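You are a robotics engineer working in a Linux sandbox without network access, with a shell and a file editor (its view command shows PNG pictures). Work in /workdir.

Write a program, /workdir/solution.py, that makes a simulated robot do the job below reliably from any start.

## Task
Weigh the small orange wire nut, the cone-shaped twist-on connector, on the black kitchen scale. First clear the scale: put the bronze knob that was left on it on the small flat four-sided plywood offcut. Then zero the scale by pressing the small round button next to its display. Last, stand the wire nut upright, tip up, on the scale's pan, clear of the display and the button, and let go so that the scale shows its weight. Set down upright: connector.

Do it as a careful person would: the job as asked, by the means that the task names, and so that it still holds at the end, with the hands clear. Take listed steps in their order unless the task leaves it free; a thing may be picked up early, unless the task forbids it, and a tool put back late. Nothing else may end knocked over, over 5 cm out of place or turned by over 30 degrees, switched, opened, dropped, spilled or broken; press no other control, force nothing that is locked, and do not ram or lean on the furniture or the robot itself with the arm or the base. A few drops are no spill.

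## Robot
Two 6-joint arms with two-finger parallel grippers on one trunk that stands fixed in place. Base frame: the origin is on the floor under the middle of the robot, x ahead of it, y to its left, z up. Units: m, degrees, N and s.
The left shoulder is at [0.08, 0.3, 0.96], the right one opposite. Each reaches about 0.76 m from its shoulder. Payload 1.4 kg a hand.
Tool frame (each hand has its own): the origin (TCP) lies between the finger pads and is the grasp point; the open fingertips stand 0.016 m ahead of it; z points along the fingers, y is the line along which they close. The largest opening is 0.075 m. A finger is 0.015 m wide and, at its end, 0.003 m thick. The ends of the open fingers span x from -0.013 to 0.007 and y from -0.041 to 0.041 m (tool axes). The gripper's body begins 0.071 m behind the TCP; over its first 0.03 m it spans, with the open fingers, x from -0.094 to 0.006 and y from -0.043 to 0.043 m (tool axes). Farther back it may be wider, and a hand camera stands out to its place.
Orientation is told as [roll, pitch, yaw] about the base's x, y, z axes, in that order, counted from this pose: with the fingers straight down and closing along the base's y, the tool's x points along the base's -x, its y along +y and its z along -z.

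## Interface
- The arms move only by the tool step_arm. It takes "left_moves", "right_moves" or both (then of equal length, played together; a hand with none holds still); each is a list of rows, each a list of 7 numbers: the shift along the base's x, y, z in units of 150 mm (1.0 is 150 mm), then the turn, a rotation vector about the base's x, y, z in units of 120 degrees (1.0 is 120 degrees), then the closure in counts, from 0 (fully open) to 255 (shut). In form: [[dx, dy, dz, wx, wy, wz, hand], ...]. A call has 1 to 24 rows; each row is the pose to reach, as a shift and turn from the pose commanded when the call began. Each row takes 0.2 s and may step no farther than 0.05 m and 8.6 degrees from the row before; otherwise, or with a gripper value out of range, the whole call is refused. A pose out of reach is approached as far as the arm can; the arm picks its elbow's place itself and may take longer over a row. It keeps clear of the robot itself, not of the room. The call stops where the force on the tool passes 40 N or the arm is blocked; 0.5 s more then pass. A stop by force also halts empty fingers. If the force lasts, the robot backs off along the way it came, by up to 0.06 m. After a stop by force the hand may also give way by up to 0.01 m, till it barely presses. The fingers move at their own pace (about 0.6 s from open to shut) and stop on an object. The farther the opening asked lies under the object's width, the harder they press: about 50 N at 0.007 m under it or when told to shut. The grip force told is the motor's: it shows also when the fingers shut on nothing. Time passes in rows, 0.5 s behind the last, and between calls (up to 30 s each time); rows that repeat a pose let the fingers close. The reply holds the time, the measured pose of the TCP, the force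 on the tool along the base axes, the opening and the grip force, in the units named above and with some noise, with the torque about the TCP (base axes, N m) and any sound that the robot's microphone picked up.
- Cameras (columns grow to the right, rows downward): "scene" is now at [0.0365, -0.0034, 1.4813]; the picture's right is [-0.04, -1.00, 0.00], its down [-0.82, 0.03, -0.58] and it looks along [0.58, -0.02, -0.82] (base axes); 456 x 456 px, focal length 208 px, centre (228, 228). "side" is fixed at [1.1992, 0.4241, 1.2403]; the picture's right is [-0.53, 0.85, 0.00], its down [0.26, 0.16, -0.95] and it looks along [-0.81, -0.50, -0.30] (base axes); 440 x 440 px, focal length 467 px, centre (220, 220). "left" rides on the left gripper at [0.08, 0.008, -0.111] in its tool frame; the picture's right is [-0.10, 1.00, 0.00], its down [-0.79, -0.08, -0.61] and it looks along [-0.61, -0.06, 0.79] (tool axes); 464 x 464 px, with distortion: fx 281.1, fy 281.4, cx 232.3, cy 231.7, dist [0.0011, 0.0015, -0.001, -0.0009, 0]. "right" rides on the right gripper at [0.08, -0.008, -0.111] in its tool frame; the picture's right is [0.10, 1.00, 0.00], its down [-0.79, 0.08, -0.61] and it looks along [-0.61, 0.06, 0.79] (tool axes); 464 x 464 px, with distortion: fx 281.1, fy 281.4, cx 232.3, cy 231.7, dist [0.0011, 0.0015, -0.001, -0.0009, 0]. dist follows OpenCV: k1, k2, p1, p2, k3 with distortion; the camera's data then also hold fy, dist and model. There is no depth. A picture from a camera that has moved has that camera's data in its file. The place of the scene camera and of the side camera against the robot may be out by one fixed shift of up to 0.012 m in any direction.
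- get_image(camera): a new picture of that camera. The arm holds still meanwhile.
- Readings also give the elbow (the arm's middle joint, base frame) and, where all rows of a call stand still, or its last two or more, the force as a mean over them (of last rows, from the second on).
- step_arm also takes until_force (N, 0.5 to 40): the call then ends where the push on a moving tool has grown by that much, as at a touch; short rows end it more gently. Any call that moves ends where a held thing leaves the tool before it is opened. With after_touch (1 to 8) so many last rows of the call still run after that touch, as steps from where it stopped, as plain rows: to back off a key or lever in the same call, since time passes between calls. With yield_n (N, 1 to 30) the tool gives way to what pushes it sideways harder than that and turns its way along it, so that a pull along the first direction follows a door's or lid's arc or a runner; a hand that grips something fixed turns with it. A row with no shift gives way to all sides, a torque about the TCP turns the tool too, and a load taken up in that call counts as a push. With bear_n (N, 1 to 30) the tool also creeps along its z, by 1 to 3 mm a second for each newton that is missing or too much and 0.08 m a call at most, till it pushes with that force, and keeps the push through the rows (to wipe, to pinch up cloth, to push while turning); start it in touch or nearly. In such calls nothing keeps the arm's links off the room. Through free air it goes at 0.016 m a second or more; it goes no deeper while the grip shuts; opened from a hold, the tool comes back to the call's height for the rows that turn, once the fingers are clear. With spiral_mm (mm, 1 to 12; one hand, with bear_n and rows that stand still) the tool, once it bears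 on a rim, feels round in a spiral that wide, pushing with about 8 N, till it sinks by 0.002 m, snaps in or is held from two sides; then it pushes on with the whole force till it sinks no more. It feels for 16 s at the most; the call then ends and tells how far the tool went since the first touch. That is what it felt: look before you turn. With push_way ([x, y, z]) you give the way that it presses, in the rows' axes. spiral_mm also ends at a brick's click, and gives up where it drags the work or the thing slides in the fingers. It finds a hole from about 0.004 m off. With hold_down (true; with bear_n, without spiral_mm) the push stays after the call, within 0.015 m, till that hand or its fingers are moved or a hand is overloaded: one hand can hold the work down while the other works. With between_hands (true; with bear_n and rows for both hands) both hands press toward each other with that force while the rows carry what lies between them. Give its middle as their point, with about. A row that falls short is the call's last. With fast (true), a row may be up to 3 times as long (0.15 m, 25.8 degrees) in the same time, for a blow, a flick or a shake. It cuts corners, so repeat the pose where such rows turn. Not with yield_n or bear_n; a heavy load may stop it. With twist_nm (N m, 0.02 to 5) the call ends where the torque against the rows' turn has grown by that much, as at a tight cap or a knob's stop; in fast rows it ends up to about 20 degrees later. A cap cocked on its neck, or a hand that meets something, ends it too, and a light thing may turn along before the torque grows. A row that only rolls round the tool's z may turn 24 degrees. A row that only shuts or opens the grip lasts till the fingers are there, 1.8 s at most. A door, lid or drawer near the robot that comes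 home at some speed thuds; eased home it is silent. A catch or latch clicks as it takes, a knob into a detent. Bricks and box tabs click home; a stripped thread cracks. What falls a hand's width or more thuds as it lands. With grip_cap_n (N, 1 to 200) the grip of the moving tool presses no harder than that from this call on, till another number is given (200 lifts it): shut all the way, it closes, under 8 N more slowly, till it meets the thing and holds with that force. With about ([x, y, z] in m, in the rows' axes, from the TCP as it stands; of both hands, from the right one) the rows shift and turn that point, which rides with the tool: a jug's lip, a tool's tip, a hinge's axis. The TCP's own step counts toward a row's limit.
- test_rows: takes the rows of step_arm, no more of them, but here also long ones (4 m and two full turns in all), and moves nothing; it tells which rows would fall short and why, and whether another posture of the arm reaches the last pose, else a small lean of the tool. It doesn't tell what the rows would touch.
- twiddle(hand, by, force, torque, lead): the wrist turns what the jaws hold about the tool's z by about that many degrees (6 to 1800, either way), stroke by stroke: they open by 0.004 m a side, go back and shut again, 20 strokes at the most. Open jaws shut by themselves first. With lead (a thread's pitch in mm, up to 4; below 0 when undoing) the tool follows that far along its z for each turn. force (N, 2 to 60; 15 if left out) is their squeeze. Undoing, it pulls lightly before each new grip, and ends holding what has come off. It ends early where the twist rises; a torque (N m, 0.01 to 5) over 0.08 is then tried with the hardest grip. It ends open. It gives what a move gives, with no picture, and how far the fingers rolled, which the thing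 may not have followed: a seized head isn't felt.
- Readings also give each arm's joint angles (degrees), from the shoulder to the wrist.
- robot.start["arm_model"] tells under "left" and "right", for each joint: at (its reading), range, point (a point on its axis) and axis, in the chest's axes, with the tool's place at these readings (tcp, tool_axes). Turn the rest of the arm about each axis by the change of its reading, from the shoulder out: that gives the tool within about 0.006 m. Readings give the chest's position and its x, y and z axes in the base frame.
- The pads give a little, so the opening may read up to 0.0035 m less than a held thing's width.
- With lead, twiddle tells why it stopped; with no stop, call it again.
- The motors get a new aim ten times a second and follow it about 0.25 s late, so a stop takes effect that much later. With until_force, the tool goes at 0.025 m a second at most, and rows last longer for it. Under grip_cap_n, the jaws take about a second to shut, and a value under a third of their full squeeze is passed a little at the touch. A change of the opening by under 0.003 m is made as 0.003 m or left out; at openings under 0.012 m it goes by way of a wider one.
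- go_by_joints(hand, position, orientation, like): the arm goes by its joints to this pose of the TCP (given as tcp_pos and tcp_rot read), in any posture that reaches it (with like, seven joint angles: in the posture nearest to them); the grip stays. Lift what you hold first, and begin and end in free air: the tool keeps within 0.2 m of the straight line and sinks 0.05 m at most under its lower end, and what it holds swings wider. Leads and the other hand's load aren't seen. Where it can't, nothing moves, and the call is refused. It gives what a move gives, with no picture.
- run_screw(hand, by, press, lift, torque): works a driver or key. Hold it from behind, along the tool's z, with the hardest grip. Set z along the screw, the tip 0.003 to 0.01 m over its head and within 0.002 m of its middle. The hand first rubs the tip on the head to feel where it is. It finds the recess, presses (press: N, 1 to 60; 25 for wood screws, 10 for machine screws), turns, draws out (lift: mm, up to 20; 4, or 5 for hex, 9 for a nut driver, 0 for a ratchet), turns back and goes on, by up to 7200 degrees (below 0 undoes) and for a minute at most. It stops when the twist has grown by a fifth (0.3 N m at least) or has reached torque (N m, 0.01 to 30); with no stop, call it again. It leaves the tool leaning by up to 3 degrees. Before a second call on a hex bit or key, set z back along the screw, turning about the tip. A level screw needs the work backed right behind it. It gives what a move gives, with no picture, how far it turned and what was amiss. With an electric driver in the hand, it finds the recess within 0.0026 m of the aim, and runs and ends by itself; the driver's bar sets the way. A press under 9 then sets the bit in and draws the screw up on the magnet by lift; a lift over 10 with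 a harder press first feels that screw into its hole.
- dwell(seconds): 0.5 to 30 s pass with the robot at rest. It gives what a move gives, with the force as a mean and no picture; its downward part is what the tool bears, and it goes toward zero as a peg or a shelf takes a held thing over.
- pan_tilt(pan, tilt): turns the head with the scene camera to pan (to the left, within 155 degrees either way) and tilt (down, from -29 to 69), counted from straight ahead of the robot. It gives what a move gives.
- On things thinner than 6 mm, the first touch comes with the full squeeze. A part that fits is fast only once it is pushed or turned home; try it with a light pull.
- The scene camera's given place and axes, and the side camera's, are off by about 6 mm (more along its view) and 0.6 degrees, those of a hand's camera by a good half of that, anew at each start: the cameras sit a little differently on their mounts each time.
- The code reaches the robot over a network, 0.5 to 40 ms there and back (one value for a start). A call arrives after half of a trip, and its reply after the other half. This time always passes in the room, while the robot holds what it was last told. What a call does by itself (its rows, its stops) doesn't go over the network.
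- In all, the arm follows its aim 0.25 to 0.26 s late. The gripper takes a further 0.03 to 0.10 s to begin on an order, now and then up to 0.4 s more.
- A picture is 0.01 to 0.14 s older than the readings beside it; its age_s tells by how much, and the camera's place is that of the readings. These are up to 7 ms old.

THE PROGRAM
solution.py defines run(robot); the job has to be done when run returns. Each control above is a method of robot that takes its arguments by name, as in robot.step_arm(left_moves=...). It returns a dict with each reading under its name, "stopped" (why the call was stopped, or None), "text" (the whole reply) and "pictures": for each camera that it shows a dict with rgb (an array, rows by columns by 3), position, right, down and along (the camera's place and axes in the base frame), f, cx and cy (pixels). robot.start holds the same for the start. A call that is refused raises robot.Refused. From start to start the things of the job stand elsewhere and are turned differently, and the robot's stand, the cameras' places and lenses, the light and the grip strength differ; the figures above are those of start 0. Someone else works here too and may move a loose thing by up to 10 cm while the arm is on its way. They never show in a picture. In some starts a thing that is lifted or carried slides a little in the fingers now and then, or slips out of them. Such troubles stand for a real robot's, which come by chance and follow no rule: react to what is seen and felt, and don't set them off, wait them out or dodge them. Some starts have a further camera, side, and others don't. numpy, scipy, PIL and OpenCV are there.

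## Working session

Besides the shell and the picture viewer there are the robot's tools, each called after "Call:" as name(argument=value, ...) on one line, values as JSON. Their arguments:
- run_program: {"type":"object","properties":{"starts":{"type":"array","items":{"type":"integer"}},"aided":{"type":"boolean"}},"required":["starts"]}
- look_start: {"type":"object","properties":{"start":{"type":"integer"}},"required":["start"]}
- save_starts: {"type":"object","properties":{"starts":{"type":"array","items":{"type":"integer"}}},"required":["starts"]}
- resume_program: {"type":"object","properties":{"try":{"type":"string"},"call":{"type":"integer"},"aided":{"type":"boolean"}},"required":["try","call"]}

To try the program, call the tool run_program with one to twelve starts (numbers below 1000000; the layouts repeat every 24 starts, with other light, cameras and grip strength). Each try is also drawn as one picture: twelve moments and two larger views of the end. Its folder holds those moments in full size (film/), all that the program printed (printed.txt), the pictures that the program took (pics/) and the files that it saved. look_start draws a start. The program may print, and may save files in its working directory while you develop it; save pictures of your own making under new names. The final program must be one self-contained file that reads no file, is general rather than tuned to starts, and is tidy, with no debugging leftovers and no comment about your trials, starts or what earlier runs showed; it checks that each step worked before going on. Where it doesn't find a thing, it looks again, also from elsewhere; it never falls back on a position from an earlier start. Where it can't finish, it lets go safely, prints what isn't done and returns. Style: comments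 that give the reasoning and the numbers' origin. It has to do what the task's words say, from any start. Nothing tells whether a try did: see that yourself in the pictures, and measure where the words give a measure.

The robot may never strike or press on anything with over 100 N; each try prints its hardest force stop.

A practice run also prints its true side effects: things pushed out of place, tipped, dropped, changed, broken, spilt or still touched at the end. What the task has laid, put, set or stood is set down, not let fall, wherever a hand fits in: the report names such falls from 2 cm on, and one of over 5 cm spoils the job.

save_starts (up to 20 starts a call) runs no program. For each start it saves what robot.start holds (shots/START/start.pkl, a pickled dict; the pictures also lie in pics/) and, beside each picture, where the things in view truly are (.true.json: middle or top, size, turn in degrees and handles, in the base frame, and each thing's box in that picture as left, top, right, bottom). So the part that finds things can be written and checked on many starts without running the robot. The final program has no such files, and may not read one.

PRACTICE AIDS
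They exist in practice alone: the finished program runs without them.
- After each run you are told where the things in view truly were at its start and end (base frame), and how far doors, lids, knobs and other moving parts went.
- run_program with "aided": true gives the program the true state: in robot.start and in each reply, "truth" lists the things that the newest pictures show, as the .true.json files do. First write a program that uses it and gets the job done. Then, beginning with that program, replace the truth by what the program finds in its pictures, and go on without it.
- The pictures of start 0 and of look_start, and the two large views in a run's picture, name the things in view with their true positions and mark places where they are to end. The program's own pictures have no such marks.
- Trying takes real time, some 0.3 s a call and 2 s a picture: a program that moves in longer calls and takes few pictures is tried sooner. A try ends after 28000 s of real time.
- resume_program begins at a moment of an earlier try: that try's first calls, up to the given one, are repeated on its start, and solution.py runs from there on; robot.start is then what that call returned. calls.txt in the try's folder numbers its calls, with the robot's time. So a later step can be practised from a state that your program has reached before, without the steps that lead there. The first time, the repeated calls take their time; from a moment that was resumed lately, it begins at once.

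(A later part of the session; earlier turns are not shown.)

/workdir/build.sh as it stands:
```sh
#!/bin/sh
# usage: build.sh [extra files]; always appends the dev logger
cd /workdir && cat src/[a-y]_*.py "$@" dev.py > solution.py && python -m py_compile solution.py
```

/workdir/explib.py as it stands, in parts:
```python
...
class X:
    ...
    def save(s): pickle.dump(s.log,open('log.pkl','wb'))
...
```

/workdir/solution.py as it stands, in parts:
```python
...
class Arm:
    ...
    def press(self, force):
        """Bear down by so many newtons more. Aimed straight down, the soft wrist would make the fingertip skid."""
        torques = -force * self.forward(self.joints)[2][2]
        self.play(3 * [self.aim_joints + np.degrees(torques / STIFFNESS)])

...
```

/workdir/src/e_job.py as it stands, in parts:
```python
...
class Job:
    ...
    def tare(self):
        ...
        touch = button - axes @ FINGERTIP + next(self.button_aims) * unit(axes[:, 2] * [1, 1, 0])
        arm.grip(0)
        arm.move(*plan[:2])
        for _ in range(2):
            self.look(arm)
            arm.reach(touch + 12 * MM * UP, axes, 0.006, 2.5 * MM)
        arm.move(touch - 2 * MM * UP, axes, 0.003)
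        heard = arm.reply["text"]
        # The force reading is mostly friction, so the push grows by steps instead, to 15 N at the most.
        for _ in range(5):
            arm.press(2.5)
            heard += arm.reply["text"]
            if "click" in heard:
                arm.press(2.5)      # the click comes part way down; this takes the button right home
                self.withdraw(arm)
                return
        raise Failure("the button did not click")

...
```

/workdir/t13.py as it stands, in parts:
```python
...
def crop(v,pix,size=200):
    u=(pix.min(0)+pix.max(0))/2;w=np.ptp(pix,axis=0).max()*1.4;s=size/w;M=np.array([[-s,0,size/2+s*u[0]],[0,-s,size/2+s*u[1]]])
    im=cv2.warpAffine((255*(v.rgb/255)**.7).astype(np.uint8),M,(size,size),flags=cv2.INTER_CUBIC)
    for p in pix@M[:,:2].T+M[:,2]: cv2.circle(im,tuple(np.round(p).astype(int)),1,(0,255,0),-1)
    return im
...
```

```bash
cd /workdir && cat runs/025_start0/printed.txt runs/025_start1005/printed.txt; python3 -c "
from PIL import Image
a=Image.open('runs/025_start0/steps.png');b=Image.open('runs/025_start1005/steps.png')
m=Image.new('RGB',(a.width,2*a.height));m.paste(a,(0,0));m.paste(b,(0,a.height));m.save('v/m.png')"; grep -n -i "click" runs/033_start1039/calls.txt | head; sed -n 40,60p runs/033_start1039/calls.txt | cut -c1-200
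```

```text
0 [0.0007] click [0.5683, -0.0525, 0.9171] | 1 [0.0]  [0.5682, -0.0527, 0.9176] | 2 [-0.0]  [0.5678, -0.053, 0.9175] | 3 [0.0011] click [0.5679, -0.053, 0.9161] | 4 [0.0016]  [0.568, -0.0532, 0.9154] | 5 [0.0011]  [0.5679, -0.0532, 0.9157] | 6 [0.001]  [0.5679, -0.0535, 0.9156] | 7 [0.0019]  [0.5673, -0.0532, 0.9148] | 8 [0.0013]  [0.5671, -0.053, 0.9151] | 9 [0.002]  [0.5673, -0.0539, 0.9143] | 10 [0.002]  [0.567, -0.0535, 0.9142] | 11 [0.002]  [0.5671, -0.0539, 0.9141] | 12 [0.002]  [0.5667, -0.053, 0.9136] | 13 [0.002]  [0.5667, -0.0532, 0.9134] | 0 [0.0]  [0.565, -0.0051, 0.9194] | 1 [-0.0]  [0.5649, -0.0054, 0.9191] | 2 [-0.0]  [0.5648, -0.0053, 0.9189] | 3 [0.0003]  [0.5645, -0.0057, 0.9186] | 4 [0.0005]  [0.5644, -0.0057, 0.9181] | 5 [0.0015] click [0.5647, -0.0058, 0.9171] | 6 [0.0003]  [0.5645, -0.006, 0.918] | 7 [0.0006]  [0.5644, -0.0059, 0.9176] | 8 [0.0007]  [0.564, -0.0061, 0.9172] | 9 [0.002]  [0.5642, -0.0061, 0.9159] | 10 [0.0014]  [0.5641, -0.0061, 0.9161] | 11 [0.002]  [0.564, -0.0059, 0.9154] | 12 [0.002]  [0.5639, -0.0058, 0.9151] | 13 [0.002]  [0.564, -0.0059, 0.9149] | 40 68.0 s step_arm
41 68.1 s get_image
42 70.0 s step_arm
43 70.1 s get_image
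44 71.2 s step_arm
45 73.2 s step_arm
46 74.3 s step_arm
47 75.5 s step_arm
48 77.6 s step_arm
49 83.2 s step_arm
50 84.2 s step_arm
51 88.0 s step_arm
52 88.0 s get_image
53 90.4 s step_arm
54 90.5 s get_image
55 93.0 s step_arm
56 95.3 s step_arm
57 95.4 s get_image
58 97.2 s step_arm
59 97.2 s get_image
60 98.6 s step_arm
```

View /workdir/v/m.png

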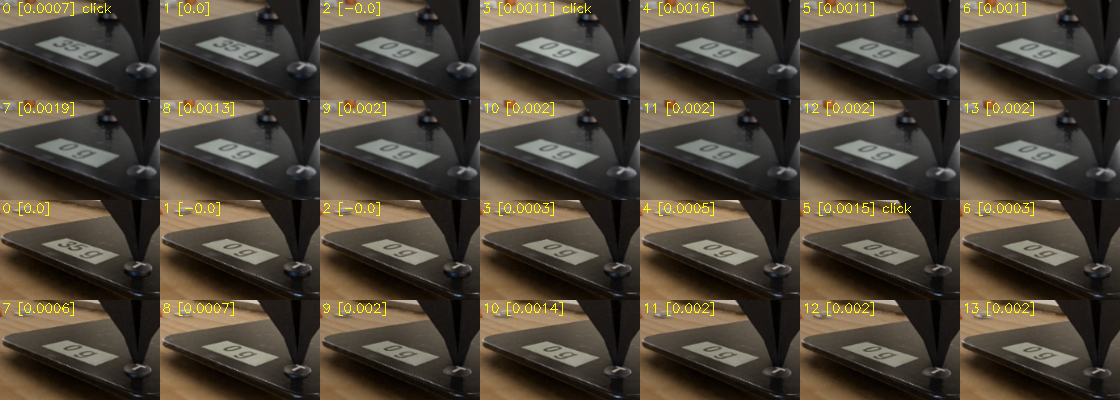

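```bash
cd /workdir && python3 - <<'E'
p='src/e_job.py'; s=open(p).read()
old='''        # The force reading is mostly friction, so the push grows by steps instead, to 15 N at the most.
'''
new='''        # The force reading is mostly friction, so the push grows by steps instead, and stays under 20 N.
'''
assert old in s; s=s.replace(old,new)
old='''                arm.press(2.5)      # the click comes part way down; this takes the button right home
'''
new='''                arm.press(5)    # the click comes part way down, and the rest of the way takes up to 4 N
'''
assert old in s; s=s.replace(old,new)
open(p,'w').write(s)
E
cat src/[a-y]_*.py > solution.py && python -m py_compile solution.py && awk 'length>120' solution.py; cp solution.py final_candidate4.py; md5sum solution.py
```

```text
1cb5004d5f4497a2d3f1040175206b1f  solution.py
```

Call:
run_program(starts=[1047,1048,1049,1050,1051,1052,1053,1054,1055,1056,1057,1058])

```text
start 1047: the program ran to its end; ended at 311 s after 176 calls; force stops 0; side effects: none; picture: runs/034_start1047/film.png
truly, at the start (base frame, m): bronze cabinet knob middle [0.66, 0.024, 0.911], turned -100.0 degrees; plywood offcut middle [0.577, -0.161, 0.889], turned 127.0 degrees; kitchen scale tare button middle [0.564, -0.005, 0.899], slid to -0.0 (shut 0.0, open 0.002); wire connector middle [0.655, 0.23, 0.892], turned 27.0 degrees; kitchen scale pan top [0.668, 0.05, 0.898], turned -90.0 degrees; shelf support clip middle [0.66, 0.31, 0.886], turned 90.0 degrees; kitchen scale middle [0.65, 0.05, 0.889], turned -90.0 degrees; cedar shim middle [0.71, -0.53, 0.883], turned 88.0 degrees; cedar shim middle [0.76, -0.53, 0.883], turned 93.0 degrees; second hinge screw middle [0.83, 0.214, 0.912],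 slid to 0.0 (shut 0.0, open 0.014)
truly, at the end (base frame, m): bronze cabinet knob middle [0.576, -0.157, 0.911], turned -112.0 degrees; plywood offcut middle [0.577, -0.161, 0.889], turned 127.0 degrees; kitchen scale tare button middle [0.564, -0.005, 0.899], slid to -0.0 (shut 0.0, open 0.002); wire connector middle [0.655, 0.049, 0.91], turned 12.0 degrees; kitchen scale pan top [0.668, 0.05, 0.898], turned -90.0 degrees; shelf support clip middle [0.66, 0.31, 0.886], turned 90.0 degrees; cedar shim middle [0.71, -0.53, 0.883], turned 88.0 degrees; vise sliding jaw middle [0.517, -0.83, 0.96], slid to 0.0 (shut 0.0, open 0.048); cedar shim middle [0.76, -0.53, 0.883], turned 93.0 degrees; flat marking pencil middle [0.77, 0.682, 0.883], turned 98.0 degrees
truly, parts that move: kitchen scale tare button slides from 0 (shut) to 2 (open) mm: -0 at the start, -0 to 2 on the way, -0 at the end; second hinge screw slides from 0 (shut) to 14 (open) mm: 0 at the start, 0 to 0 on the way, 0 at the end; vise sliding jaw slides from 0 (shut) to 48 (open) mm: 0 at the start, 0 to 0 on the way, 0 at the end; first hinge screw slides from 0 (shut) to 14 (open) mm: 0 at the start, 0 to 0 on the way, 0 at the end; third hinge screw slides from 0 (shut) to 14 (open) mm: 0 at the start, 0 to 0 on the way, 0 at the end; fourth hinge screw slides from 0 (shut) to 14 (open) mm: 14 at the start, 14 to 14 on the way, 14 at the end
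Trying to put the knob on the offcut: the offcut is no longer where it was seen.
Trying to put the knob on the offcut: the offcut is no longer where it was seen.
Trying to put the knob on the offcut: the knob does not stand on the offcut.

start 1048: the program ran to its end; ended at 151 s after 94 calls; force stops 0; side effects: none; picture: runs/034_start1048/film.png
truly, at the start (base frame, m): bronze cabinet knob middle [0.619, -0.096, 0.911], turned 165.0 degrees; plywood offcut middle [0.68, -0.265, 0.889], turned 49.0 degrees; kitchen scale tare button middle [0.564, -0.155, 0.899], slid to -0.0 (shut 0.0, open 0.002); wire connector middle [0.699, 0.097, 0.892], turned 158.0 degrees; kitchen scale pan top [0.668, -0.1, 0.898], turned -90.0 degrees; shelf support clip middle [0.66, 0.16, 0.886], turned 90.0 degrees; kitchen scale middle [0.65, -0.1, 0.889], turned -90.0 degrees; fourth hinge screw middle [0.83, 0.304, 0.898], slid to 0.014 (shut 0.0, open 0.014); flat marking pencil middle [0.77, 0.532, 0.883], turned 98.0 degrees; third hinge screw middle [0.83, 0.256, 0.912], slid to 0.0 (shut 0.0, open 0.014)
truly, at the end (base frame, m): bronze cabinet knob middle [0.681, -0.267, 0.911], turned 153.0 degrees; plywood offcut middle [0.68, -0.265, 0.889], turned 49.0 degrees; kitchen scale tare button middle [0.564, -0.155, 0.899], slid to -0.0 (shut 0.0, open 0.002); wire connector middle [0.627, -0.074, 0.91], turned 143.0 degrees; kitchen scale pan top [0.668, -0.1, 0.898], turned -90.0 degrees; cedar shim middle [0.71, -0.68, 0.883], turned 88.0 degrees; flat marking pencil middle [0.77, 0.532, 0.883], turned 98.0 degrees; shelf support clip middle [0.66, 0.16, 0.886], turned 90.0 degrees; cedar shim middle [0.76, -0.68, 0.883], turned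 93.0 degrees; marking awl middle [0.824, 0.51, 0.894], turned 94.0 degrees
truly, parts that move: kitchen scale tare button slides from 0 (shut) to 2 (open) mm: -0 at the start, -0 to 2 on the way, -0 at the end; fourth hinge screw slides from 0 (shut) to 14 (open) mm: 14 at the start, 14 to 14 on the way, 14 at the end; third hinge screw slides from 0 (shut) to 14 (open) mm: 0 at the start, 0 to 0 on the way, 0 at the end; first hinge screw slides from 0 (shut) to 14 (open) mm: 0 at the start, 0 to 0 on the way, 0 at the end; second hinge screw slides from 0 (shut) to 14 (open) mm: 0 at the start, 0 to 0 on the way, 0 at the end
Trying to put the knob on the offcut: the knob is no longer where it was seen.

start 1049: the program ran to its end; ended at 278 s after 155 calls; force stops 0; side effects: none; picture: runs/034_start1049/film.png
truly, at the start (base frame, m): bronze cabinet knob middle [0.765, 0.023, 0.911], turned 77.0 degrees; plywood offcut middle [0.63, -0.139, 0.889], turned 123.0 degrees; kitchen scale tare button middle [0.614, -0.005, 0.899], slid to -0.0 (shut 0.0, open 0.002); wire connector middle [0.794, 0.314, 0.892], turned -121.0 degrees; kitchen scale pan top [0.718, 0.05, 0.898], turned -90.0 degrees; shelf support clip middle [0.71, 0.31, 0.886], turned 90.0 degrees; kitchen scale middle [0.7, 0.05, 0.889], turned -90.0 degrees; cedar shim middle [0.76, -0.53, 0.883], turned 88.0 degrees
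truly, at the end (base frame, m): bronze cabinet knob middle [0.629, -0.139, 0.911], turned 64.0 degrees; plywood offcut middle [0.63, -0.139, 0.889], turned 124.0 degrees; kitchen scale tare button middle [0.614, -0.005, 0.899], slid to -0.0 (shut 0.0, open 0.002); wire connector middle [0.704, 0.064, 0.91], turned -151.0 degrees; kitchen scale pan top [0.718, 0.05, 0.898], turned -90.0 degrees; vise crank handle middle [0.451, -0.83, 0.959], turned to 0.0 degrees (shut 0.0, open 2880.0); shelf support clip middle [0.71, 0.31, 0.886], turned 90.0 degrees; cedar shim middle [0.76, -0.53, 0.883], turned 88.0 degrees; vise sliding jaw middle [0.567, -0.83, 0.96], slid to 0.0 (shut 0.0, open 0.048); cedar shim middle [0.81, -0.53, 0.883], turned 93.0 degrees
truly, parts that move: kitchen scale tare button slides from 0 (shut) to 2 (open) mm: -0 at the start, -0 to 2 on the way, -0 at the end; vise crank handle turns from 0 (shut) to 2880 (open) degrees: 0 at the start, 0 to 0 on the way, 0 at the end; vise sliding jaw slides from 0 (shut) to 48 (open) mm: 0 at the start, 0 to 0 on the way, 0 at the end; first hinge screw slides from 0 (shut) to 14 (open) mm: 0 at the start, 0 to 0 on the way, 0 at the end; second hinge screw slides from 0 (shut) to 14 (open) mm: 0 at the start, 0 to 0 on the way, 0 at the end; third hinge screw slides from 0 (shut) to 14 (open) mm: 0 at the start, 0 to 0 on the way, 0 at the end; fourth hinge screw slides from 0 (shut) to 14 (open) mm: 14 at the start, 14 to 14 on the way, 14 at the end; first dowel slides from 0 (shut) to 16 (open) mm: 0 at the start, 0 to 0 on the way, 0 at the end
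Trying to stand the wire nut on the pan: the wire nut is no longer where it was seen.

start 1050: the program ran to its end; ended at 135 s after 81 calls; force stops 0; side effects: none; picture: runs/034_start1050/film.png
truly, at the start (base frame, m): bronze cabinet knob middle [0.673, -0.008, 0.911], turned 77.0 degrees; plywood offcut middle [0.545, -0.218, 0.889], turned -109.0 degrees; kitchen scale tare button middle [0.564, -0.105, 0.899], slid to -0.0 (shut 0.0, open 0.002); wire connector middle [0.586, 0.095, 0.892], turned -139.0 degrees; kitchen scale pan top [0.668, -0.05, 0.898], turned -90.0 degrees; shelf support clip middle [0.66, 0.21, 0.886], turned 90.0 degrees; kitchen scale middle [0.65, -0.05, 0.889], turned -90.0 degrees; cedar shim middle [0.71, -0.63, 0.883], turned 88.0 degrees
truly, at the end (base frame, m): bronze cabinet knob middle [0.545, -0.217, 0.911], turned 60.0 degrees; plywood offcut middle [0.545, -0.218, 0.889], turned -109.0 degrees; kitchen scale tare button middle [0.564, -0.105, 0.899], slid to -0.0 (shut 0.0, open 0.002); wire connector middle [0.635, -0.021, 0.91], turned -146.0 degrees; kitchen scale pan top [0.668, -0.05, 0.898], turned -90.0 degrees; cedar shim middle [0.71, -0.63, 0.883], turned 88.0 degrees; shelf support clip middle [0.66, 0.21, 0.886], turned 90.0 degrees; flat marking pencil middle [0.77, 0.582, 0.883], turned 98.0 degrees; cedar shim middle [0.76, -0.63, 0.883], turned 93.0 degrees; marking awl middle [0.824, 0.56, 0.894], turned 94.0 degrees
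truly, parts that move: kitchen scale tare button slides from 0 (shut) to 2 (open) mm: -0 at the start, -0 to 2 on the way, -0 at the end; first hinge screw slides from 0 (shut) to 14 (open) mm: 0 at the start, 0 to 0 on the way, 0 at the end; second hinge screw slides from 0 (shut) to 14 (open) mm: 0 at the start, 0 to 0 on the way, 0 at the end; third hinge screw slides from 0 (shut) to 14 (open) mm: 0 at the start, 0 to 0 on the way, 0 at the end

start 1051: the program ran to its end; ended at 163 s after 90 calls; force stops 0; side effects: none; picture: runs/034_start1051/film.png
truly, at the start (base frame, m): bronze cabinet knob middle [0.623, 0.007, 0.911], turned -15.0 degrees; plywood offcut middle [0.543, -0.188, 0.889], turned -82.0 degrees; kitchen scale tare button middle [0.564, -0.005, 0.899], slid to -0.0 (shut 0.0, open 0.002); wire connector middle [0.58, 0.301, 0.892], turned -66.0 degrees; kitchen scale pan top [0.668, 0.05, 0.898], turned -90.0 degrees; shelf support clip middle [0.66, 0.31, 0.886], turned 90.0 degrees; kitchen scale middle [0.65, 0.05, 0.889], turned -90.0 degrees; cedar shim middle [0.71, -0.53, 0.883], turned 88.0 degrees; cedar shim middle [0.76, -0.53, 0.883], turned 93.0 degrees; second hinge screw middle [0.83, 0.214, 0.912], slid to 0.0 (shut 0.0, open 0.014)
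truly, at the end (base frame, m): bronze cabinet knob middle [0.541, -0.19, 0.911], turned -36.0 degrees; plywood offcut middle [0.543, -0.188, 0.889], turned -82.0 degrees; kitchen scale tare button middle [0.564, -0.005, 0.899], slid to -0.0 (shut 0.0, open 0.002); wire connector middle [0.651, 0.049, 0.91], turned -89.0 degrees; kitchen scale pan top [0.668, 0.05, 0.898], turned -90.0 degrees; shelf support clip middle [0.66, 0.31, 0.886], turned 90.0 degrees; cedar shim middle [0.71, -0.53, 0.883], turned 88.0 degrees; cedar shim middle [0.76, -0.53, 0.883], turned 93.0 degrees; vise sliding jaw middle [0.517, -0.83, 0.96], slid to 0.0 (shut 0.0, open 0.048); flat marking pencil middle [0.77, 0.682, 0.883], turned 98.0 degrees
truly, parts that move: kitchen scale tare button slides from 0 (shut) to 2 (open) mm: -0 at the start, -0 to 2 on the way, -0 at the end; second hinge screw slides from 0 (shut) to 14 (open) mm: 0 at the start, 0 to 0 on the way, 0 at the end; first hinge screw slides from 0 (shut) to 14 (open) mm: 0 at the start, 0 to 0 on the way, 0 at the end; third hinge screw slides from 0 (shut) to 14 (open) mm: 0 at the start, 0 to 0 on the way, 0 at the end; vise sliding jaw slides from 0 (shut) to 48 (open) mm: 0 at the start, 0 to 0 on the way, 0 at the end
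Trying to put the knob on the offcut: the knob is no longer where it was seen.

start 1052: the program ran to its end; ended at 128 s after 81 calls; force stops 0; side effects: none; picture: runs/034_start1052/film.png
truly, at the start (base frame, m): bronze cabinet knob middle [0.615, 0.091, 0.911], turned -45.0 degrees; plywood offcut middle [0.668, -0.202, 0.889], turned -23.0 degrees; kitchen scale tare button middle [0.564, -0.005, 0.899], slid to -0.0 (shut 0.0, open 0.002); wire connector middle [0.569, 0.209, 0.892], turned 178.0 degrees; kitchen scale pan top [0.668, 0.05, 0.898], turned -90.0 degrees; shelf support clip middle [0.66, 0.31, 0.886], turned 90.0 degrees; kitchen scale middle [0.65, 0.05, 0.889], turned -90.0 degrees; cedar shim middle [0.71, -0.53, 0.883], turned 88.0 degrees; second hinge screw middle [0.83, 0.214, 0.912], slid to 0.0 (shut 0.0, open 0.014); third hinge screw middle [0.83, 0.406, 0.912], slid to 0.0 (shut 0.0, open 0.014)
truly, at the end (base frame, m): bronze cabinet knob middle [0.668, -0.204, 0.911], turned -71.0 degrees; plywood offcut middle [0.668, -0.202, 0.889], turned -23.0 degrees; kitchen scale tare button middle [0.564, -0.005, 0.899], slid to -0.0 (shut 0.0, open 0.002); wire connector middle [0.651, 0.049, 0.91], turned 164.0 degrees; kitchen scale pan top [0.668, 0.05, 0.898], turned -90.0 degrees; shelf support clip middle [0.66, 0.31, 0.886], turned 90.0 degrees; cedar shim middle [0.71, -0.53, 0.883], turned 88.0 degrees; cedar shim middle [0.76, -0.53, 0.883], turned 93.0 degrees; vise sliding jaw middle [0.517, -0.83, 0.96], slid to 0.0 (shut 0.0, open 0.048); third hinge screw middle [0.83, 0.406, 0.912], slid to 0.0 (shut 0.0, open 0.014); flat marking pencil middle [0.77, 0.682, 0.883], turned 98.0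 degrees
truly, parts that move: kitchen scale tare button slides from 0 (shut) to 2 (open) mm: -0 at the start, -0 to 2 on the way, -0 at the end; second hinge screw slides from 0 (shut) to 14 (open) mm: 0 at the start, 0 to 0 on the way, 0 at the end; third hinge screw slides from 0 (shut) to 14 (open) mm: 0 at the start, 0 to 0 on the way, 0 at the end; vise crank handle turns from 0 (shut) to 2880 (open) degrees: 0 at the start, 0 to 0 on the way, 0 at the end; vise sliding jaw slides from 0 (shut) to 48 (open) mm: 0 at the start, 0 to 0 on the way, 0 at the end; first hinge screw slides from 0 (shut) to 14 (open) mm: 0 at the start, 0 to 0 on the way, 0 at the end

start 1053: the program ran to its end; ended at 178 s after 104 calls; force stops 0; side effects: none; picture: runs/034_start1053/film.png
truly, at the start (base frame, m): bronze cabinet knob middle [0.665, 0.064, 0.911], turned 134.0 degrees; plywood offcut middle [0.676, -0.165, 0.889], turned 136.0 degrees; wire connector middle [0.625, 0.325, 0.892], turned 30.0 degrees; kitchen scale pan top [0.668, 0.05, 0.898], turned -90.0 degrees; shelf support clip middle [0.66, 0.31, 0.886], turned 90.0 degrees; kitchen scale middle [0.65, 0.05, 0.889], turned -90.0 degrees; cedar shim middle [0.71, -0.53, 0.883], turned 88.0 degrees; cedar shim middle [0.76, -0.53, 0.883], turned 93.0 degrees; second hinge screw middle [0.83, 0.214, 0.912], slid to 0.0 (shut 0.0, open 0.014); third hinge screw middle [0.83, 0.406, 0.912], slid to 0.0 (shut 0.0, open 0.014)
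truly, at the end (base frame, m): bronze cabinet knob middle [0.675, -0.164, 0.911], turned 118.0 degrees; plywood offcut middle [0.676, -0.165, 0.889], turned 136.0 degrees; kitchen scale tare button middle [0.564, -0.005, 0.899], slid to -0.0 (shut 0.0, open 0.002); wire connector middle [0.65, 0.047, 0.91], turned 5.0 degrees; kitchen scale pan top [0.668, 0.05, 0.898], turned -90.0 degrees; cedar shim middle [0.71, -0.53, 0.883], turned 88.0 degrees; shelf support clip middle [0.66, 0.31, 0.886], turned 90.0 degrees; vise crank handle middle [0.401, -0.83, 0.959], turned to 0.0 degrees (shut 0.0, open 2880.0); cedar shim middle [0.76, -0.53, 0.883], turned 93.0 degrees; vise sliding jaw middle [0.517, -0.83, 0.96], slid to 0.0 (shut 0.0, open 0.048)
truly, parts that move: second hinge screw slides from 0 (shut) to 14 (open) mm: 0 at the start, 0 to 0 on the way, 0 at the end; third hinge screw slides from 0 (shut) to 14 (open) mm: 0 at the start, 0 to 0 on the way, 0 at the end; fourth hinge screw slides from 0 (shut) to 14 (open) mm: 14 at the start, 14 to 14 on the way, 14 at the end; vise crank handle turns from 0 (shut) to 2880 (open) degrees: 0 at the start, 0 to 0 on the way, 0 at the end; vise sliding jaw slides from 0 (shut) to 48 (open) mm: 0 at the start, 0 to 0 on the way, 0 at the end; first hinge screw slides from 0 (shut) to 14 (open) mm: 0 at the start, 0 to 0 on the way, 0 at the end; kitchen scale tare button slides from 0 (shut) to 2 (open) mm: -0 at the start, -0 to 2 on the way, -0 at the end

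start 1054: the program ran to its end; ended at 131 s after 82 calls; force stops 0; side effects: none; picture: runs/034_start1054/film.png
truly, at the start (base frame, m): bronze cabinet knob middle [0.638, -0.008, 0.911], turned -132.0 degrees; plywood offcut middle [0.609, -0.262, 0.889], turned 9.0 degrees; kitchen scale tare button middle [0.564, -0.055, 0.899], slid to -0.0 (shut 0.0, open 0.002); wire connector middle [0.642, 0.186, 0.892], turned -27.0 degrees; kitchen scale pan top [0.668, 0.0, 0.898], turned -90.0 degrees; shelf support clip middle [0.66, 0.26, 0.886], turned 90.0 degrees; kitchen scale middle [0.65, 0.0, 0.889], turned -90.0 degrees; cedar shim middle [0.71, -0.58, 0.883], turned 88.0 degrees; cedar shim middle [0.76, -0.58, 0.883], turned 93.0 degrees
truly, at the end (base frame, m): bronze cabinet knob middle [0.604, -0.266, 0.911], turned -156.0 degrees; plywood offcut middle [0.609, -0.262, 0.889], turned 9.0 degrees; kitchen scale tare button middle [0.564, -0.055, 0.899], slid to -0.0 (shut 0.0, open 0.002); wire connector middle [0.635, 0.013, 0.91], turned -42.0 degrees; kitchen scale pan top [0.668, 0.0, 0.898], turned -90.0 degrees; cedar shim middle [0.71, -0.58, 0.883], turned 88.0 degrees; shelf support clip middle [0.66, 0.26, 0.886], turned 90.0 degrees; cedar shim middle [0.76, -0.58, 0.883], turned 93.0 degrees; flat marking pencil middle [0.77, 0.632, 0.883], turned 98.0 degrees; vise sliding jaw middle [0.517, -0.88, 0.96], slid to 0.0 (shut 0.0, open 0.048); marking awl middle [0.824, 0.61, 0.894], turned 94.0 degrees
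truly, parts that move: kitchen scale tare button slides from 0 (shut) to 2 (open) mm: -0 at the start, -0 to 2 on the way, -0 at the end; first hinge screw slides from 0 (shut) to 14 (open) mm: 0 at the start, 0 to 0 on the way, 0 at the end; second hinge screw slides from 0 (shut) to 14 (open) mm: 0 at the start, 0 to 0 on the way, 0 at the end; third hinge screw slides from 0 (shut) to 14 (open) mm: 0 at the start, 0 to 0 on the way, 0 at the end; fourth hinge screw slides from 0 (shut) to 14 (open) mm: 14 at the start, 14 to 14 on the way, 14 at the end; vise sliding jaw slides from 0 (shut) to 48 (open) mm: 0 at the start, 0 to 0 on the way, 0 at the end

start 1055: the program ran to its end; ended at 219 s after 112 calls; force stops 0; side effects: none; picture: runs/034_start1055/film.png
truly, at the start (base frame, m): bronze cabinet knob middle [0.668, -0.034, 0.911], turned 145.0 degrees; plywood offcut middle [0.519, -0.236, 0.889], turned 10.0 degrees; kitchen scale tare button middle [0.564, -0.055, 0.899], slid to -0.0 (shut 0.0, open 0.002); wire connector middle [0.614, 0.158, 0.892], turned 141.0 degrees; kitchen scale pan top [0.668, 0.0, 0.898], turned -90.0 degrees; shelf support clip middle [0.66, 0.26, 0.886], turned 90.0 degrees; kitchen scale middle [0.65, 0.0, 0.889], turned -90.0 degrees; cedar shim middle [0.71, -0.58, 0.883], turned 88.0 degrees; cedar shim middle [0.76, -0.58, 0.883], turned 93.0 degrees
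truly, at the end (base frame, m): bronze cabinet knob middle [0.514, -0.24, 0.911], turned 132.0 degrees; plywood offcut middle [0.519, -0.236, 0.889], turned 11.0 degrees; kitchen scale tare button middle [0.564, -0.055, 0.899], slid to -0.0 (shut 0.0, open 0.002); wire connector middle [0.639, 0.014, 0.91], turned 130.0 degrees; kitchen scale pan top [0.668, 0.0, 0.898], turned -90.0 degrees; cedar shim middle [0.71, -0.58, 0.883], turned 88.0 degrees; shelf support clip middle [0.66, 0.26, 0.886], turned 90.0 degrees; cedar shim middle [0.76, -0.58, 0.883], turned 93.0 degrees; flat marking pencil middle [0.77, 0.632, 0.883], turned 98.0 degrees; vise sliding jaw middle [0.517, -0.88, 0.96], slid to 0.0 (shut 0.0, open 0.048)
truly, parts that move: kitchen scale tare button slides from 0 (shut) to 2 (open) mm: -0 at the start, -0 to 2 on the way, -0 at the end; first hinge screw slides from 0 (shut) to 14 (open) mm: 0 at the start, 0 to 0 on the way, 0 at the end; second hinge screw slides from 0 (shut) to 14 (open) mm: 0 at the start, 0 to 0 on the way, 0 at the end; third hinge screw slides from 0 (shut) to 14 (open) mm: 0 at the start, 0 to 0 on the way, 0 at the end; fourth hinge screw slides from 0 (shut) to 14 (open) mm: 14 at the start, 14 to 14 on the way, 14 at the end; vise sliding jaw slides from 0 (shut) to 48 (open) mm: 0 at the start, 0 to 0 on the way, 0 at the end
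Trying to put the knob on the offcut: the knob is no longer where it was seen.

start 1056: the program ran to its end; ended at 129 s after 79 calls; force stops 0; side effects: none; picture: runs/034_start1056/film.png
truly, at the start (base frame, m): bronze cabinet knob middle [0.658, 0.044, 0.911], turned 164.0 degrees; plywood offcut middle [0.658, -0.272, 0.889], turned 1.0 degrees; kitchen scale tare button middle [0.564, -0.055, 0.899], slid to -0.0 (shut 0.0, open 0.002); wire connector middle [0.701, 0.257, 0.892], turned 124.0 degrees; kitchen scale pan top [0.668, 0.0, 0.898], turned -90.0 degrees; shelf support clip middle [0.66, 0.26, 0.886], turned 90.0 degrees; kitchen scale middle [0.65, 0.0, 0.889], turned -90.0 degrees; cedar shim middle [0.71, -0.58, 0.883], turned 88.0 degrees; third hinge screw middle [0.83, 0.356, 0.912], slid to 0.0 (shut 0.0, open 0.014); cedar shim middle [0.76, -0.58, 0.883], turned 93.0 degrees
truly, at the end (base frame, m): bronze cabinet knob middle [0.657, -0.274, 0.911], turned 154.0 degrees; plywood offcut middle [0.658, -0.272, 0.889], turned 1.0 degrees; kitchen scale tare button middle [0.564, -0.055, 0.899], slid to -0.0 (shut 0.0, open 0.002); wire connector middle [0.638, -0.002, 0.91], turned 100.0 degrees; kitchen scale pan top [0.668, 0.0, 0.898], turned -90.0 degrees; cedar shim middle [0.71, -0.58, 0.883], turned 88.0 degrees; shelf support clip middle [0.66, 0.26, 0.886], turned 90.0 degrees; cedar shim middle [0.76, -0.58, 0.883], turned 93.0 degrees; flat marking pencil middle [0.77, 0.632, 0.883], turned 98.0 degrees; vise sliding jaw middle [0.517, -0.88, 0.96], slid to 0.0 (shut 0.0, open 0.048); third hinge screw middle [0.83, 0.356, 0.912], slid to 0.0 (shut 0.0, open 0.014); marking awl middle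 [0.824, 0.61, 0.894], turned 94.0 degrees
truly, parts that move: kitchen scale tare button slides from 0 (shut) to 2 (open) mm: -0 at the start, -0 to 2 on the way, -0 at the end; third hinge screw slides from 0 (shut) to 14 (open) mm: 0 at the start, 0 to 0 on the way, 0 at the end; first hinge screw slides from 0 (shut) to 14 (open) mm: 0 at the start, 0 to 0 on the way, 0 at the end; second hinge screw slides from 0 (shut) to 14 (open) mm: 0 at the start, 0 to 0 on the way, 0 at the end; fourth hinge screw slides from 0 (shut) to 14 (open) mm: 14 at the start, 14 to 14 on the way, 14 at the end; first dowel slides from 0 (shut) to 16 (open) mm: 0 at the start, 0 to 0 on the way, 0 at the end; vise sliding jaw slides from 0 (shut) to 48 (open) mm: 0 at the start, 0 to 0 on the way, 0 at the end

start 1057: the program ran to its end; ended at 126 s after 73 calls; force stops 0; side effects: none; picture: runs/034_start1057/film.png
truly, at the start (base frame, m): bronze cabinet knob middle [0.603, -0.051, 0.911], turned -145.0 degrees; plywood offcut middle [0.502, -0.206, 0.889], turned 90.0 degrees; kitchen scale tare button middle [0.564, -0.055, 0.899], slid to -0.0 (shut 0.0, open 0.002); wire connector middle [0.616, 0.125, 0.892], turned 179.0 degrees; kitchen scale pan top [0.668, 0.0, 0.898], turned -90.0 degrees; kitchen scale middle [0.65, 0.0, 0.889], turned -90.0 degrees; cedar shim middle [0.71, -0.58, 0.883], turned 88.0 degrees; cedar shim middle [0.76, -0.58, 0.883], turned 93.0 degrees
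truly, at the end (base frame, m): bronze cabinet knob middle [0.506, -0.206, 0.911], turned -158.0 degrees; plywood offcut middle [0.502, -0.206, 0.889], turned 90.0 degrees; kitchen scale tare button middle [0.564, -0.055, 0.899], slid to -0.0 (shut 0.0, open 0.002); wire connector middle [0.634, 0.014, 0.91], turned 172.0 degrees; kitchen scale pan top [0.668, 0.0, 0.898], turned -90.0 degrees; cedar shim middle [0.71, -0.58, 0.883], turned 88.0 degrees; cedar shim middle [0.76, -0.58, 0.883], turned 93.0 degrees; vise sliding jaw middle [0.517, -0.88, 0.96], slid to 0.0 (shut 0.0, open 0.048); flat marking pencil middle [0.77, 0.632, 0.883], turned 98.0 degrees
truly, parts that move: kitchen scale tare button slides from 0 (shut) to 2 (open) mm: -0 at the start, -0 to 1.9 on the way, -0 at the end; vise sliding jaw slides from 0 (shut) to 48 (open) mm: 0 at the start, 0 to 0 on the way, 0 at the end; first hinge screw slides from 0 (shut) to 14 (open) mm: 0 at the start, 0 to 0 on the way, 0 at the end; second hinge screw slides from 0 (shut) to 14 (open) mm: 0 at the start, 0 to 0 on the way, 0 at the end; third hinge screw slides from 0 (shut) to 14 (open) mm: 0 at the start, 0 to 0 on the way, 0 at the end

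start 1058: the program ran to its end; ended at 128 s after 76 calls; force stops 0; side effects: none; picture: runs/034_start1058/film.png
truly, at the start (base frame, m): bronze cabinet knob middle [0.673, -0.098, 0.911], turned -146.0 degrees; plywood offcut middle [0.603, -0.37, 0.889], turned -153.0 degrees; kitchen scale tare button middle [0.564, -0.105, 0.899], slid to -0.0 (shut 0.0, open 0.002); wire connector middle [0.67, 0.265, 0.892], turned 118.0 degrees; kitchen scale pan top [0.668, -0.05, 0.898], turned -90.0 degrees; shelf support clip middle [0.66, 0.21, 0.886], turned 90.0 degrees; kitchen scale middle [0.65, -0.05, 0.889], turned -90.0 degrees; cedar shim middle [0.71, -0.63, 0.883], turned 88.0 degrees
truly, at the end (base frame, m): bronze cabinet knob middle [0.602, -0.368, 0.911], turned -172.0 degrees; plywood offcut middle [0.603, -0.37, 0.889], turned -153.0 degrees; kitchen scale tare button middle [0.564, -0.105, 0.899], slid to -0.0 (shut 0.0, open 0.002); wire connector middle [0.621, -0.036, 0.91], turned 91.0 degrees; kitchen scale pan top [0.668, -0.05, 0.898], turned -90.0 degrees; cedar shim middle [0.71, -0.63, 0.883], turned 88.0 degrees; shelf support clip middle [0.66, 0.21, 0.886], turned 90.0 degrees; cedar shim middle [0.76, -0.63, 0.883], turned 93.0 degrees; flat marking pencil middle [0.77, 0.582, 0.883], turned 98.0 degrees; marking awl middle [0.824, 0.56, 0.894], turned 94.0 degrees
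truly, parts that move: kitchen scale tare button slides from 0 (shut) to 2 (open) mm: -0 at the start, -0 to 2 on the way, -0 at the end; first hinge screw slides from 0 (shut) to 14 (open) mm: 0 at the start, 0 to 0 on the way, 0 at the end; second hinge screw slides from 0 (shut) to 14 (open) mm: 0 at the start, 0 to 0 on the way, 0 at the end; third hinge screw slides from 0 (shut) to 14 (open) mm: 0 at the start, 0 to 0 on the way, 0 at the end; first dowel slides from 0 (shut) to 16 (open) mm: 0 at the start, 0 to 0 on the way, 0 at the end; second dowel slides from 0 (shut) to 16 (open) mm: 0 at the start, 0 to 0 on the way, 0 at the end; fourth hinge screw slides from 0 (shut) to 14 (open) mm: 14 at the start, 14 to 14 on the way, 14 at the end
```

```bash
cd /workdir && ls runs/034_start1047/pics | grep png | tr '\n' ' '; python3 - <<'E'
import glob
from PIL import Image, ImageDraw
fs=sorted(glob.glob('runs/034_start1047/pics/*_right.png'))
ims=[]
for f in fs[:42]:
    im=Image.open(f).convert('RGB').rotate(180).crop((32,120,432,464)).resize((220,189)); ImageDraw.Draw(im).text((2,2),f.split('/')[-1],fill=(255,255,0)); ims.append(im)
m=Image.new('RGB',(220*7,189*((len(ims)+6)//7)))
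for i,im in enumerate(ims): m.paste(im,(220*(i%7),189*(i//7)))
m.save('v/m.png')
E
```

```text
000_left.png 000_right.png 000_scene.png 000_side.png 007_scene.png 010_right.png 012_right.png 015_right.png 019_right.png 021_right.png 023_right.png 029_right.png 032_right.png 046_scene.png 049_right.png 051_right.png 054_right.png 058_right.png 060_right.png 065_right.png 068_right.png 074_right.png 077_right.png 089_scene.png 092_right.png 094_right.png 097_right.png 100_right.png 102_right.png 107_right.png 111_right.png 116_right.png 118_right.png 126_right.png 130_scene.png 132_right.png 135_right.png 137_right.png 139_right.png 143_right.png 145_right.png 147_right.png 150_right.png 153_right.png 162_right.png 165_right.png 168_right.png 172_right.png 182_left.png 185_left.png 188_left.png 190_left.png 192_left.png 195_left.png 198_left.png 205_left.png 
```

View /workdir/v/m.png

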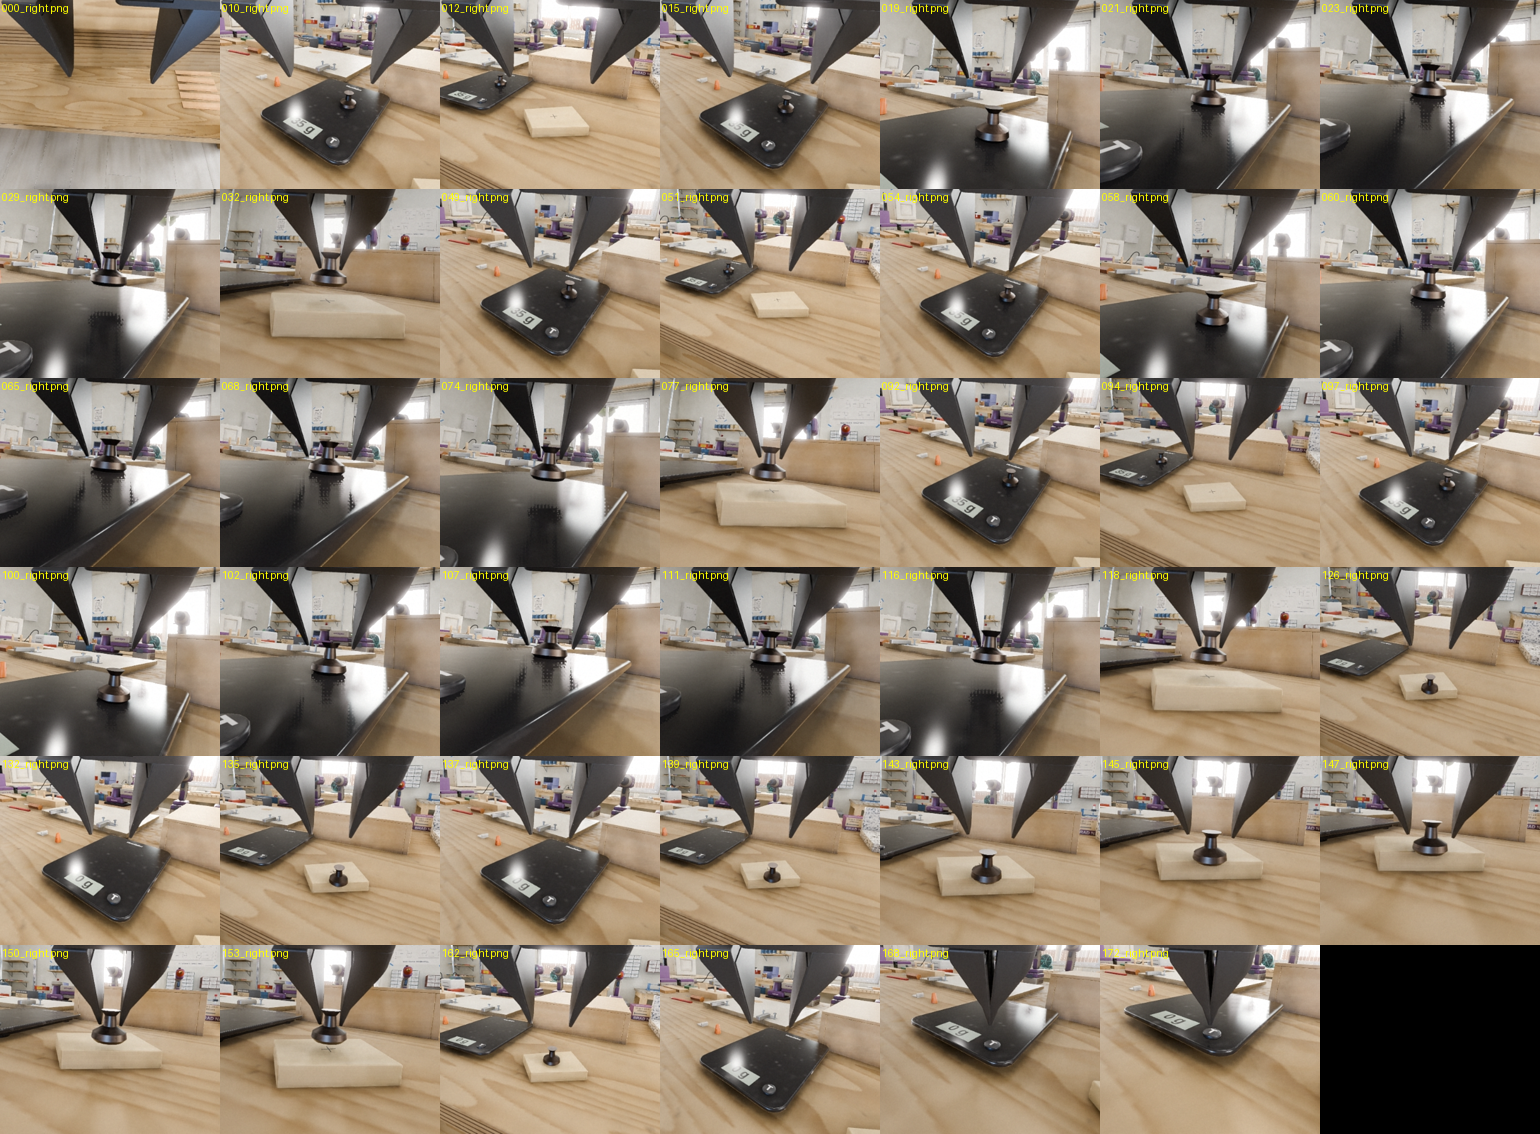

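```bash
cd /workdir && ./build.sh && cat lg.sh && sed -n 80,140p dev.py && cat show.py | head -40
```

```text
#!/bin/sh
sed 's/  */ /g;s/corr.*\] m/m/' runs/$1/dev.txt | cut -c1-${W:-120}
_wrap('plan_place',lambda s,r,*a:log('== place',s.load.arm.side,_ang(r[1]),r[0]*1e3))
_run=run
def run(robot):
    t=_tm.time()
    try: _run(_Spy(robot))
    finally: _pk.dump(_LOG,open('log.pkl','wb'));_pk.dump(_J,open('joints.pkl','wb'));log('cpu',_tm.process_time(),'wall',_tm.time()-t)
import sys,pickle,numpy as np,cv2
from vis import tile
# show.py rundir cols size [call numbers...]   (hand pictures upright, middle part)
L=pickle.load(open(sys.argv[1]+'/log.pkl','rb'));cols=int(sys.argv[2]);size=int(sys.argv[3]);want=[int(a) for a in sys.argv[4:] if a.isdigit()];full='full' in sys.argv;raw='raw' in sys.argv;zoom='zoom' in sys.argv
ims=[]
for d in L:
    if want and d['n'] not in want:continue
    if not want and d['cam']=='scene':continue
    rgb=d['shot']['rgb'];hand=d['cam'] in('left','right')
    w=rgb.shape[0] if full or not hand else 150 if zoom else 300;c=np.array([232,(190 if zoom else 150) if hand and not full else 232]);s=size/w;g=-1 if hand else 1
    M=np.array([[g*s,0,size/2-g*s*c[0]],[0,g*s,size/2-g*s*c[1]]])
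    im=cv2.warpAffine((255*(rgb/255.)**.8).astype(np.uint8),M,(size,size),flags=cv2.INTER_CUBIC)
    for k,m in enumerate([] if raw else d['marks']):
        for p in m@M[:,:2].T+M[:,2]:
            if abs(p).max()<3e3:cv2.circle(im,tuple(np.round(p).astype(int)),0,(0,255,0) if k==0 else (0,255,255),-1)
    cv2.putText(im,str(d['n']),(3,14),0,.5,(255,255,0));ims.append(im)
tile(ims,'/workdir/v/m.png',cols)
```

Call:
run_program(starts=[1047], aided=true)

```text
start 1047: the program ran to its end; ended at 132 s after 79 calls; force stops 0; side effects: none; picture: runs/035_start1047/film.png
truly, at the start (base frame, m): bronze cabinet knob middle [0.66, 0.024, 0.911], turned -100.0 degrees; plywood offcut middle [0.577, -0.161, 0.889], turned 127.0 degrees; kitchen scale tare button middle [0.564, -0.005, 0.899], slid to -0.0 (shut 0.0, open 0.002); wire connector middle [0.655, 0.23, 0.892], turned 27.0 degrees; kitchen scale pan top [0.668, 0.05, 0.898], turned -90.0 degrees; shelf support clip middle [0.66, 0.31, 0.886], turned 90.0 degrees; kitchen scale middle [0.65, 0.05, 0.889], turned -90.0 degrees; cedar shim middle [0.71, -0.53, 0.883], turned 88.0 degrees; cedar shim middle [0.76, -0.53, 0.883], turned 93.0 degrees; second hinge screw middle [0.83, 0.214, 0.912], slid to 0.0 (shut 0.0, open 0.014)
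truly, at the end (base frame, m): bronze cabinet knob middle [0.578, -0.159, 0.911], turned -113.0 degrees; plywood offcut middle [0.577, -0.161, 0.889], turned 127.0 degrees; kitchen scale tare button middle [0.564, -0.005, 0.899], slid to -0.0 (shut 0.0, open 0.002); wire connector middle [0.652, 0.05, 0.91], turned 11.0 degrees; kitchen scale pan top [0.668, 0.05, 0.898], turned -90.0 degrees; shelf support clip middle [0.66, 0.31, 0.886], turned 90.0 degrees; cedar shim middle [0.71, -0.53, 0.883], turned 88.0 degrees; vise sliding jaw middle [0.517, -0.83, 0.96], slid to 0.0 (shut 0.0, open 0.048); cedar shim middle [0.76, -0.53, 0.883], turned 93.0 degrees; flat marking pencil middle [0.77, 0.682, 0.883], turned 98.0 degrees
truly, parts that move: kitchen scale tare button slides from 0 (shut) to 2 (open) mm: -0 at the start, -0 to 2 on the way, -0 at the end; second hinge screw slides from 0 (shut) to 14 (open) mm: 0 at the start, 0 to 0 on the way, 0 at the end; vise sliding jaw slides from 0 (shut) to 48 (open) mm: 0 at the start, 0 to 0 on the way, 0 at the end; first hinge screw slides from 0 (shut) to 14 (open) mm: 0 at the start, 0 to 0 on the way, 0 at the end; third hinge screw slides from 0 (shut) to 14 (open) mm: 0 at the start, 0 to 0 on the way, 0 at the end; fourth hinge screw slides from 0 (shut) to 14 (open) mm: 14 at the start, 14 to 14 on the way, 14 at the end
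```

```bash
cd /workdir && cp final_candidate4.py solution.py && md5sum solution.py && ./lg.sh 035_start1047 | head -48; echo; grep -h -B1 -A0 "offcut" runs/0[12]*_start*/dev.txt 2>/dev/null | grep -c offcut; ls runs/*/log.pkl | wc -l; cat runs/034_start1047/pics/032_right.json
```

```text
1cb5004d5f4497a2d3f1040175206b1f  solution.py
 TRUTH 1 knob [660. 24. 911.] tilt 0 yaw -100.0
 TRUTH 1 offcut [ 577. -161. 889.] tilt 0 yaw 127.0
 TRUTH 1 nut [655. 230. 892.] tilt 0 yaw 27.0
 TRUTH 1 scale [650. 50. 889.] tilt 0 yaw -90.0
== survey [654.7 64.8 898.5] -0.2
== clear_scale 
look 8 r tcp [ 528.5 -7.3 1019.5] m 0.78 n 166 gap 75.1
look 10 r tcp [ 458.1 -179.9 1025.3] m 0.78 n 150 gap 75.1
 offcut [ 580.9 -148. 898.9] yaw 127.7 m 0.81 ERR [-0.1 -2.1 0.4]
look 12 r tcp [ 526.3 -13.7 1022.3] m 0.77 n 166 gap 75.1
 spot knob [665.6 38.2 898.8] m 0.65 ERR [ 1. -0.5 0.7]
== pick 
== plan right (array([-4.4, -2.5, 27.2]), 'pitch 58 beta 0', 0.04)
reach 14 r [647.9 28.4 964. ] err [-3 0 -1] elbow 50 Fz -0.8 gap 39.4
look 15 r tcp [645.9 33.4 961.4] m 0.63 n 91 gap 39.4
 track knob [667.6 39.2 898.3] m 0.65 ERR [3. 0.4 0.2]
reach 18 r [658.9 34.4 937.4] err [-2 -2 -5] [2 3 2] [0 0 0] elbow 49 Fz -1.3 gap 39.4
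look 19 r tcp [659.4 33.5 935.7] m 0.53 n 83 gap 39.4
 track knob [667.6 38.1 898.7] m 0.54 ERR [ 3. -0.7 0.6]
reach 22 r [663.1 35.6 925.8] err [2 3 8] [ 0 -2 -3] [-1 0 0] elbow 47 Fz -2.4 gap 39.4
look 23 r tcp [662.8 32.9 925.9] m 0.44 n 80 gap 39.4
 track knob [667. 37.5 898.7] m 0.50 ERR [ 2.4 -1.3 0.6]
== place right pitch 58 beta 0 [ 580.9 -148. 898.9]
== carry 
 TRUTH 25 knob [653. 19. 919.] tilt 1 yaw -100.0
 TRUTH 26 knob [652. 19. 923.] tilt 1 yaw -100.0
 TRUTH 27 knob [656. 21. 938.] tilt 1 yaw -100.0
reach 27 r [655.7 30.5 939.8] err [ 0 -2 -9] [-2 -1 -4] [ 2 1 11] elbow 48 Fz -2.2 gap 16.5
look 28 r tcp [658.3 32.1 950.8] m 0.61 n 81 gap 16.5
 track knob [662. 35. 924.3] m 0.42 ERR [ 1.3 -0.8 -0.7]
 TRUTH 29 knob [ 568. -161. 927.] tilt 1 yaw -113.0
reach 29 r [ 571.2 -150.8 939. ] err [-2 -1 -2] elbow 108 Fz 0.0 gap 16.5
look 30 r tcp [ 569.2 -151.5 939.2] m 0.45 n 44 gap 16.5
 track knob [ 574.9 -149.5 914.1] m 0.54 ERR [ 3. -3.7 0.1]
 offcut [ 582.5 -146.6 899. ] yaw 126.2 m 0.53 ERR [ 1.6 -0.7 0.5]
 TRUTH 31 knob [ 572. -161. 912.] tilt 0 yaw -113.0
 TRUTH 32 knob [ 577. -160. 916.] tilt 1 yaw -113.0
reach 32 r [ 576.6 -148.3 928. ] err [-4 -1 -5] [1 1 0] elbow 107 Fz -1.4 gap 16.5
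 TRUTH 33 knob [ 577. -159. 912.] tilt 1 yaw -113.0
reach 34 r [ 576.6 -148.3 921. ] err [1 1 2] [ 2 -1 2] elbow 108 Fz 3.7 gap 16.5
== release 
look 38 r tcp [ 460.6 -181.6 1025.6] m 0.77 n 154 gap 34.5
 offcut [ 582.4 -146.2 897.2] yaw 127.8 m 0.72 ERR [ 1.5 -0.2 -1.4]
 spot knob [ 583.3 -144.9 896.1] m 0.56 ERR [ 1.4 -1. -2. ]
== tare 
look 40 r tcp [ 525. -15.4 1023.5] m 0.76 n 166 gap 34.5
move 42 r [547.7 -2.5 948.5] pitch 36 beta 0 err [0 1 0] F [-5.8, -3.7, -0.8]
look 43 r tcp [547.4 -0.6 948. ] m 0.72 n 143 gap 0.0

192
79
{"position": [0.4425, -0.2091, 0.9338], "right": [-0.3424, 0.9341, -0.1013], "down": [-0.1597, 0.0484, 0.986], "along": [0.9259, 0.3538, 0.1325], "f": 281.1, "cx": 232.3, "cy": 231.7, "fy": 281.4, "dist": [0.0011, 0.0015, -0.001, -0.0009, 0], "model": "radial", "age_s": 0.1}
```

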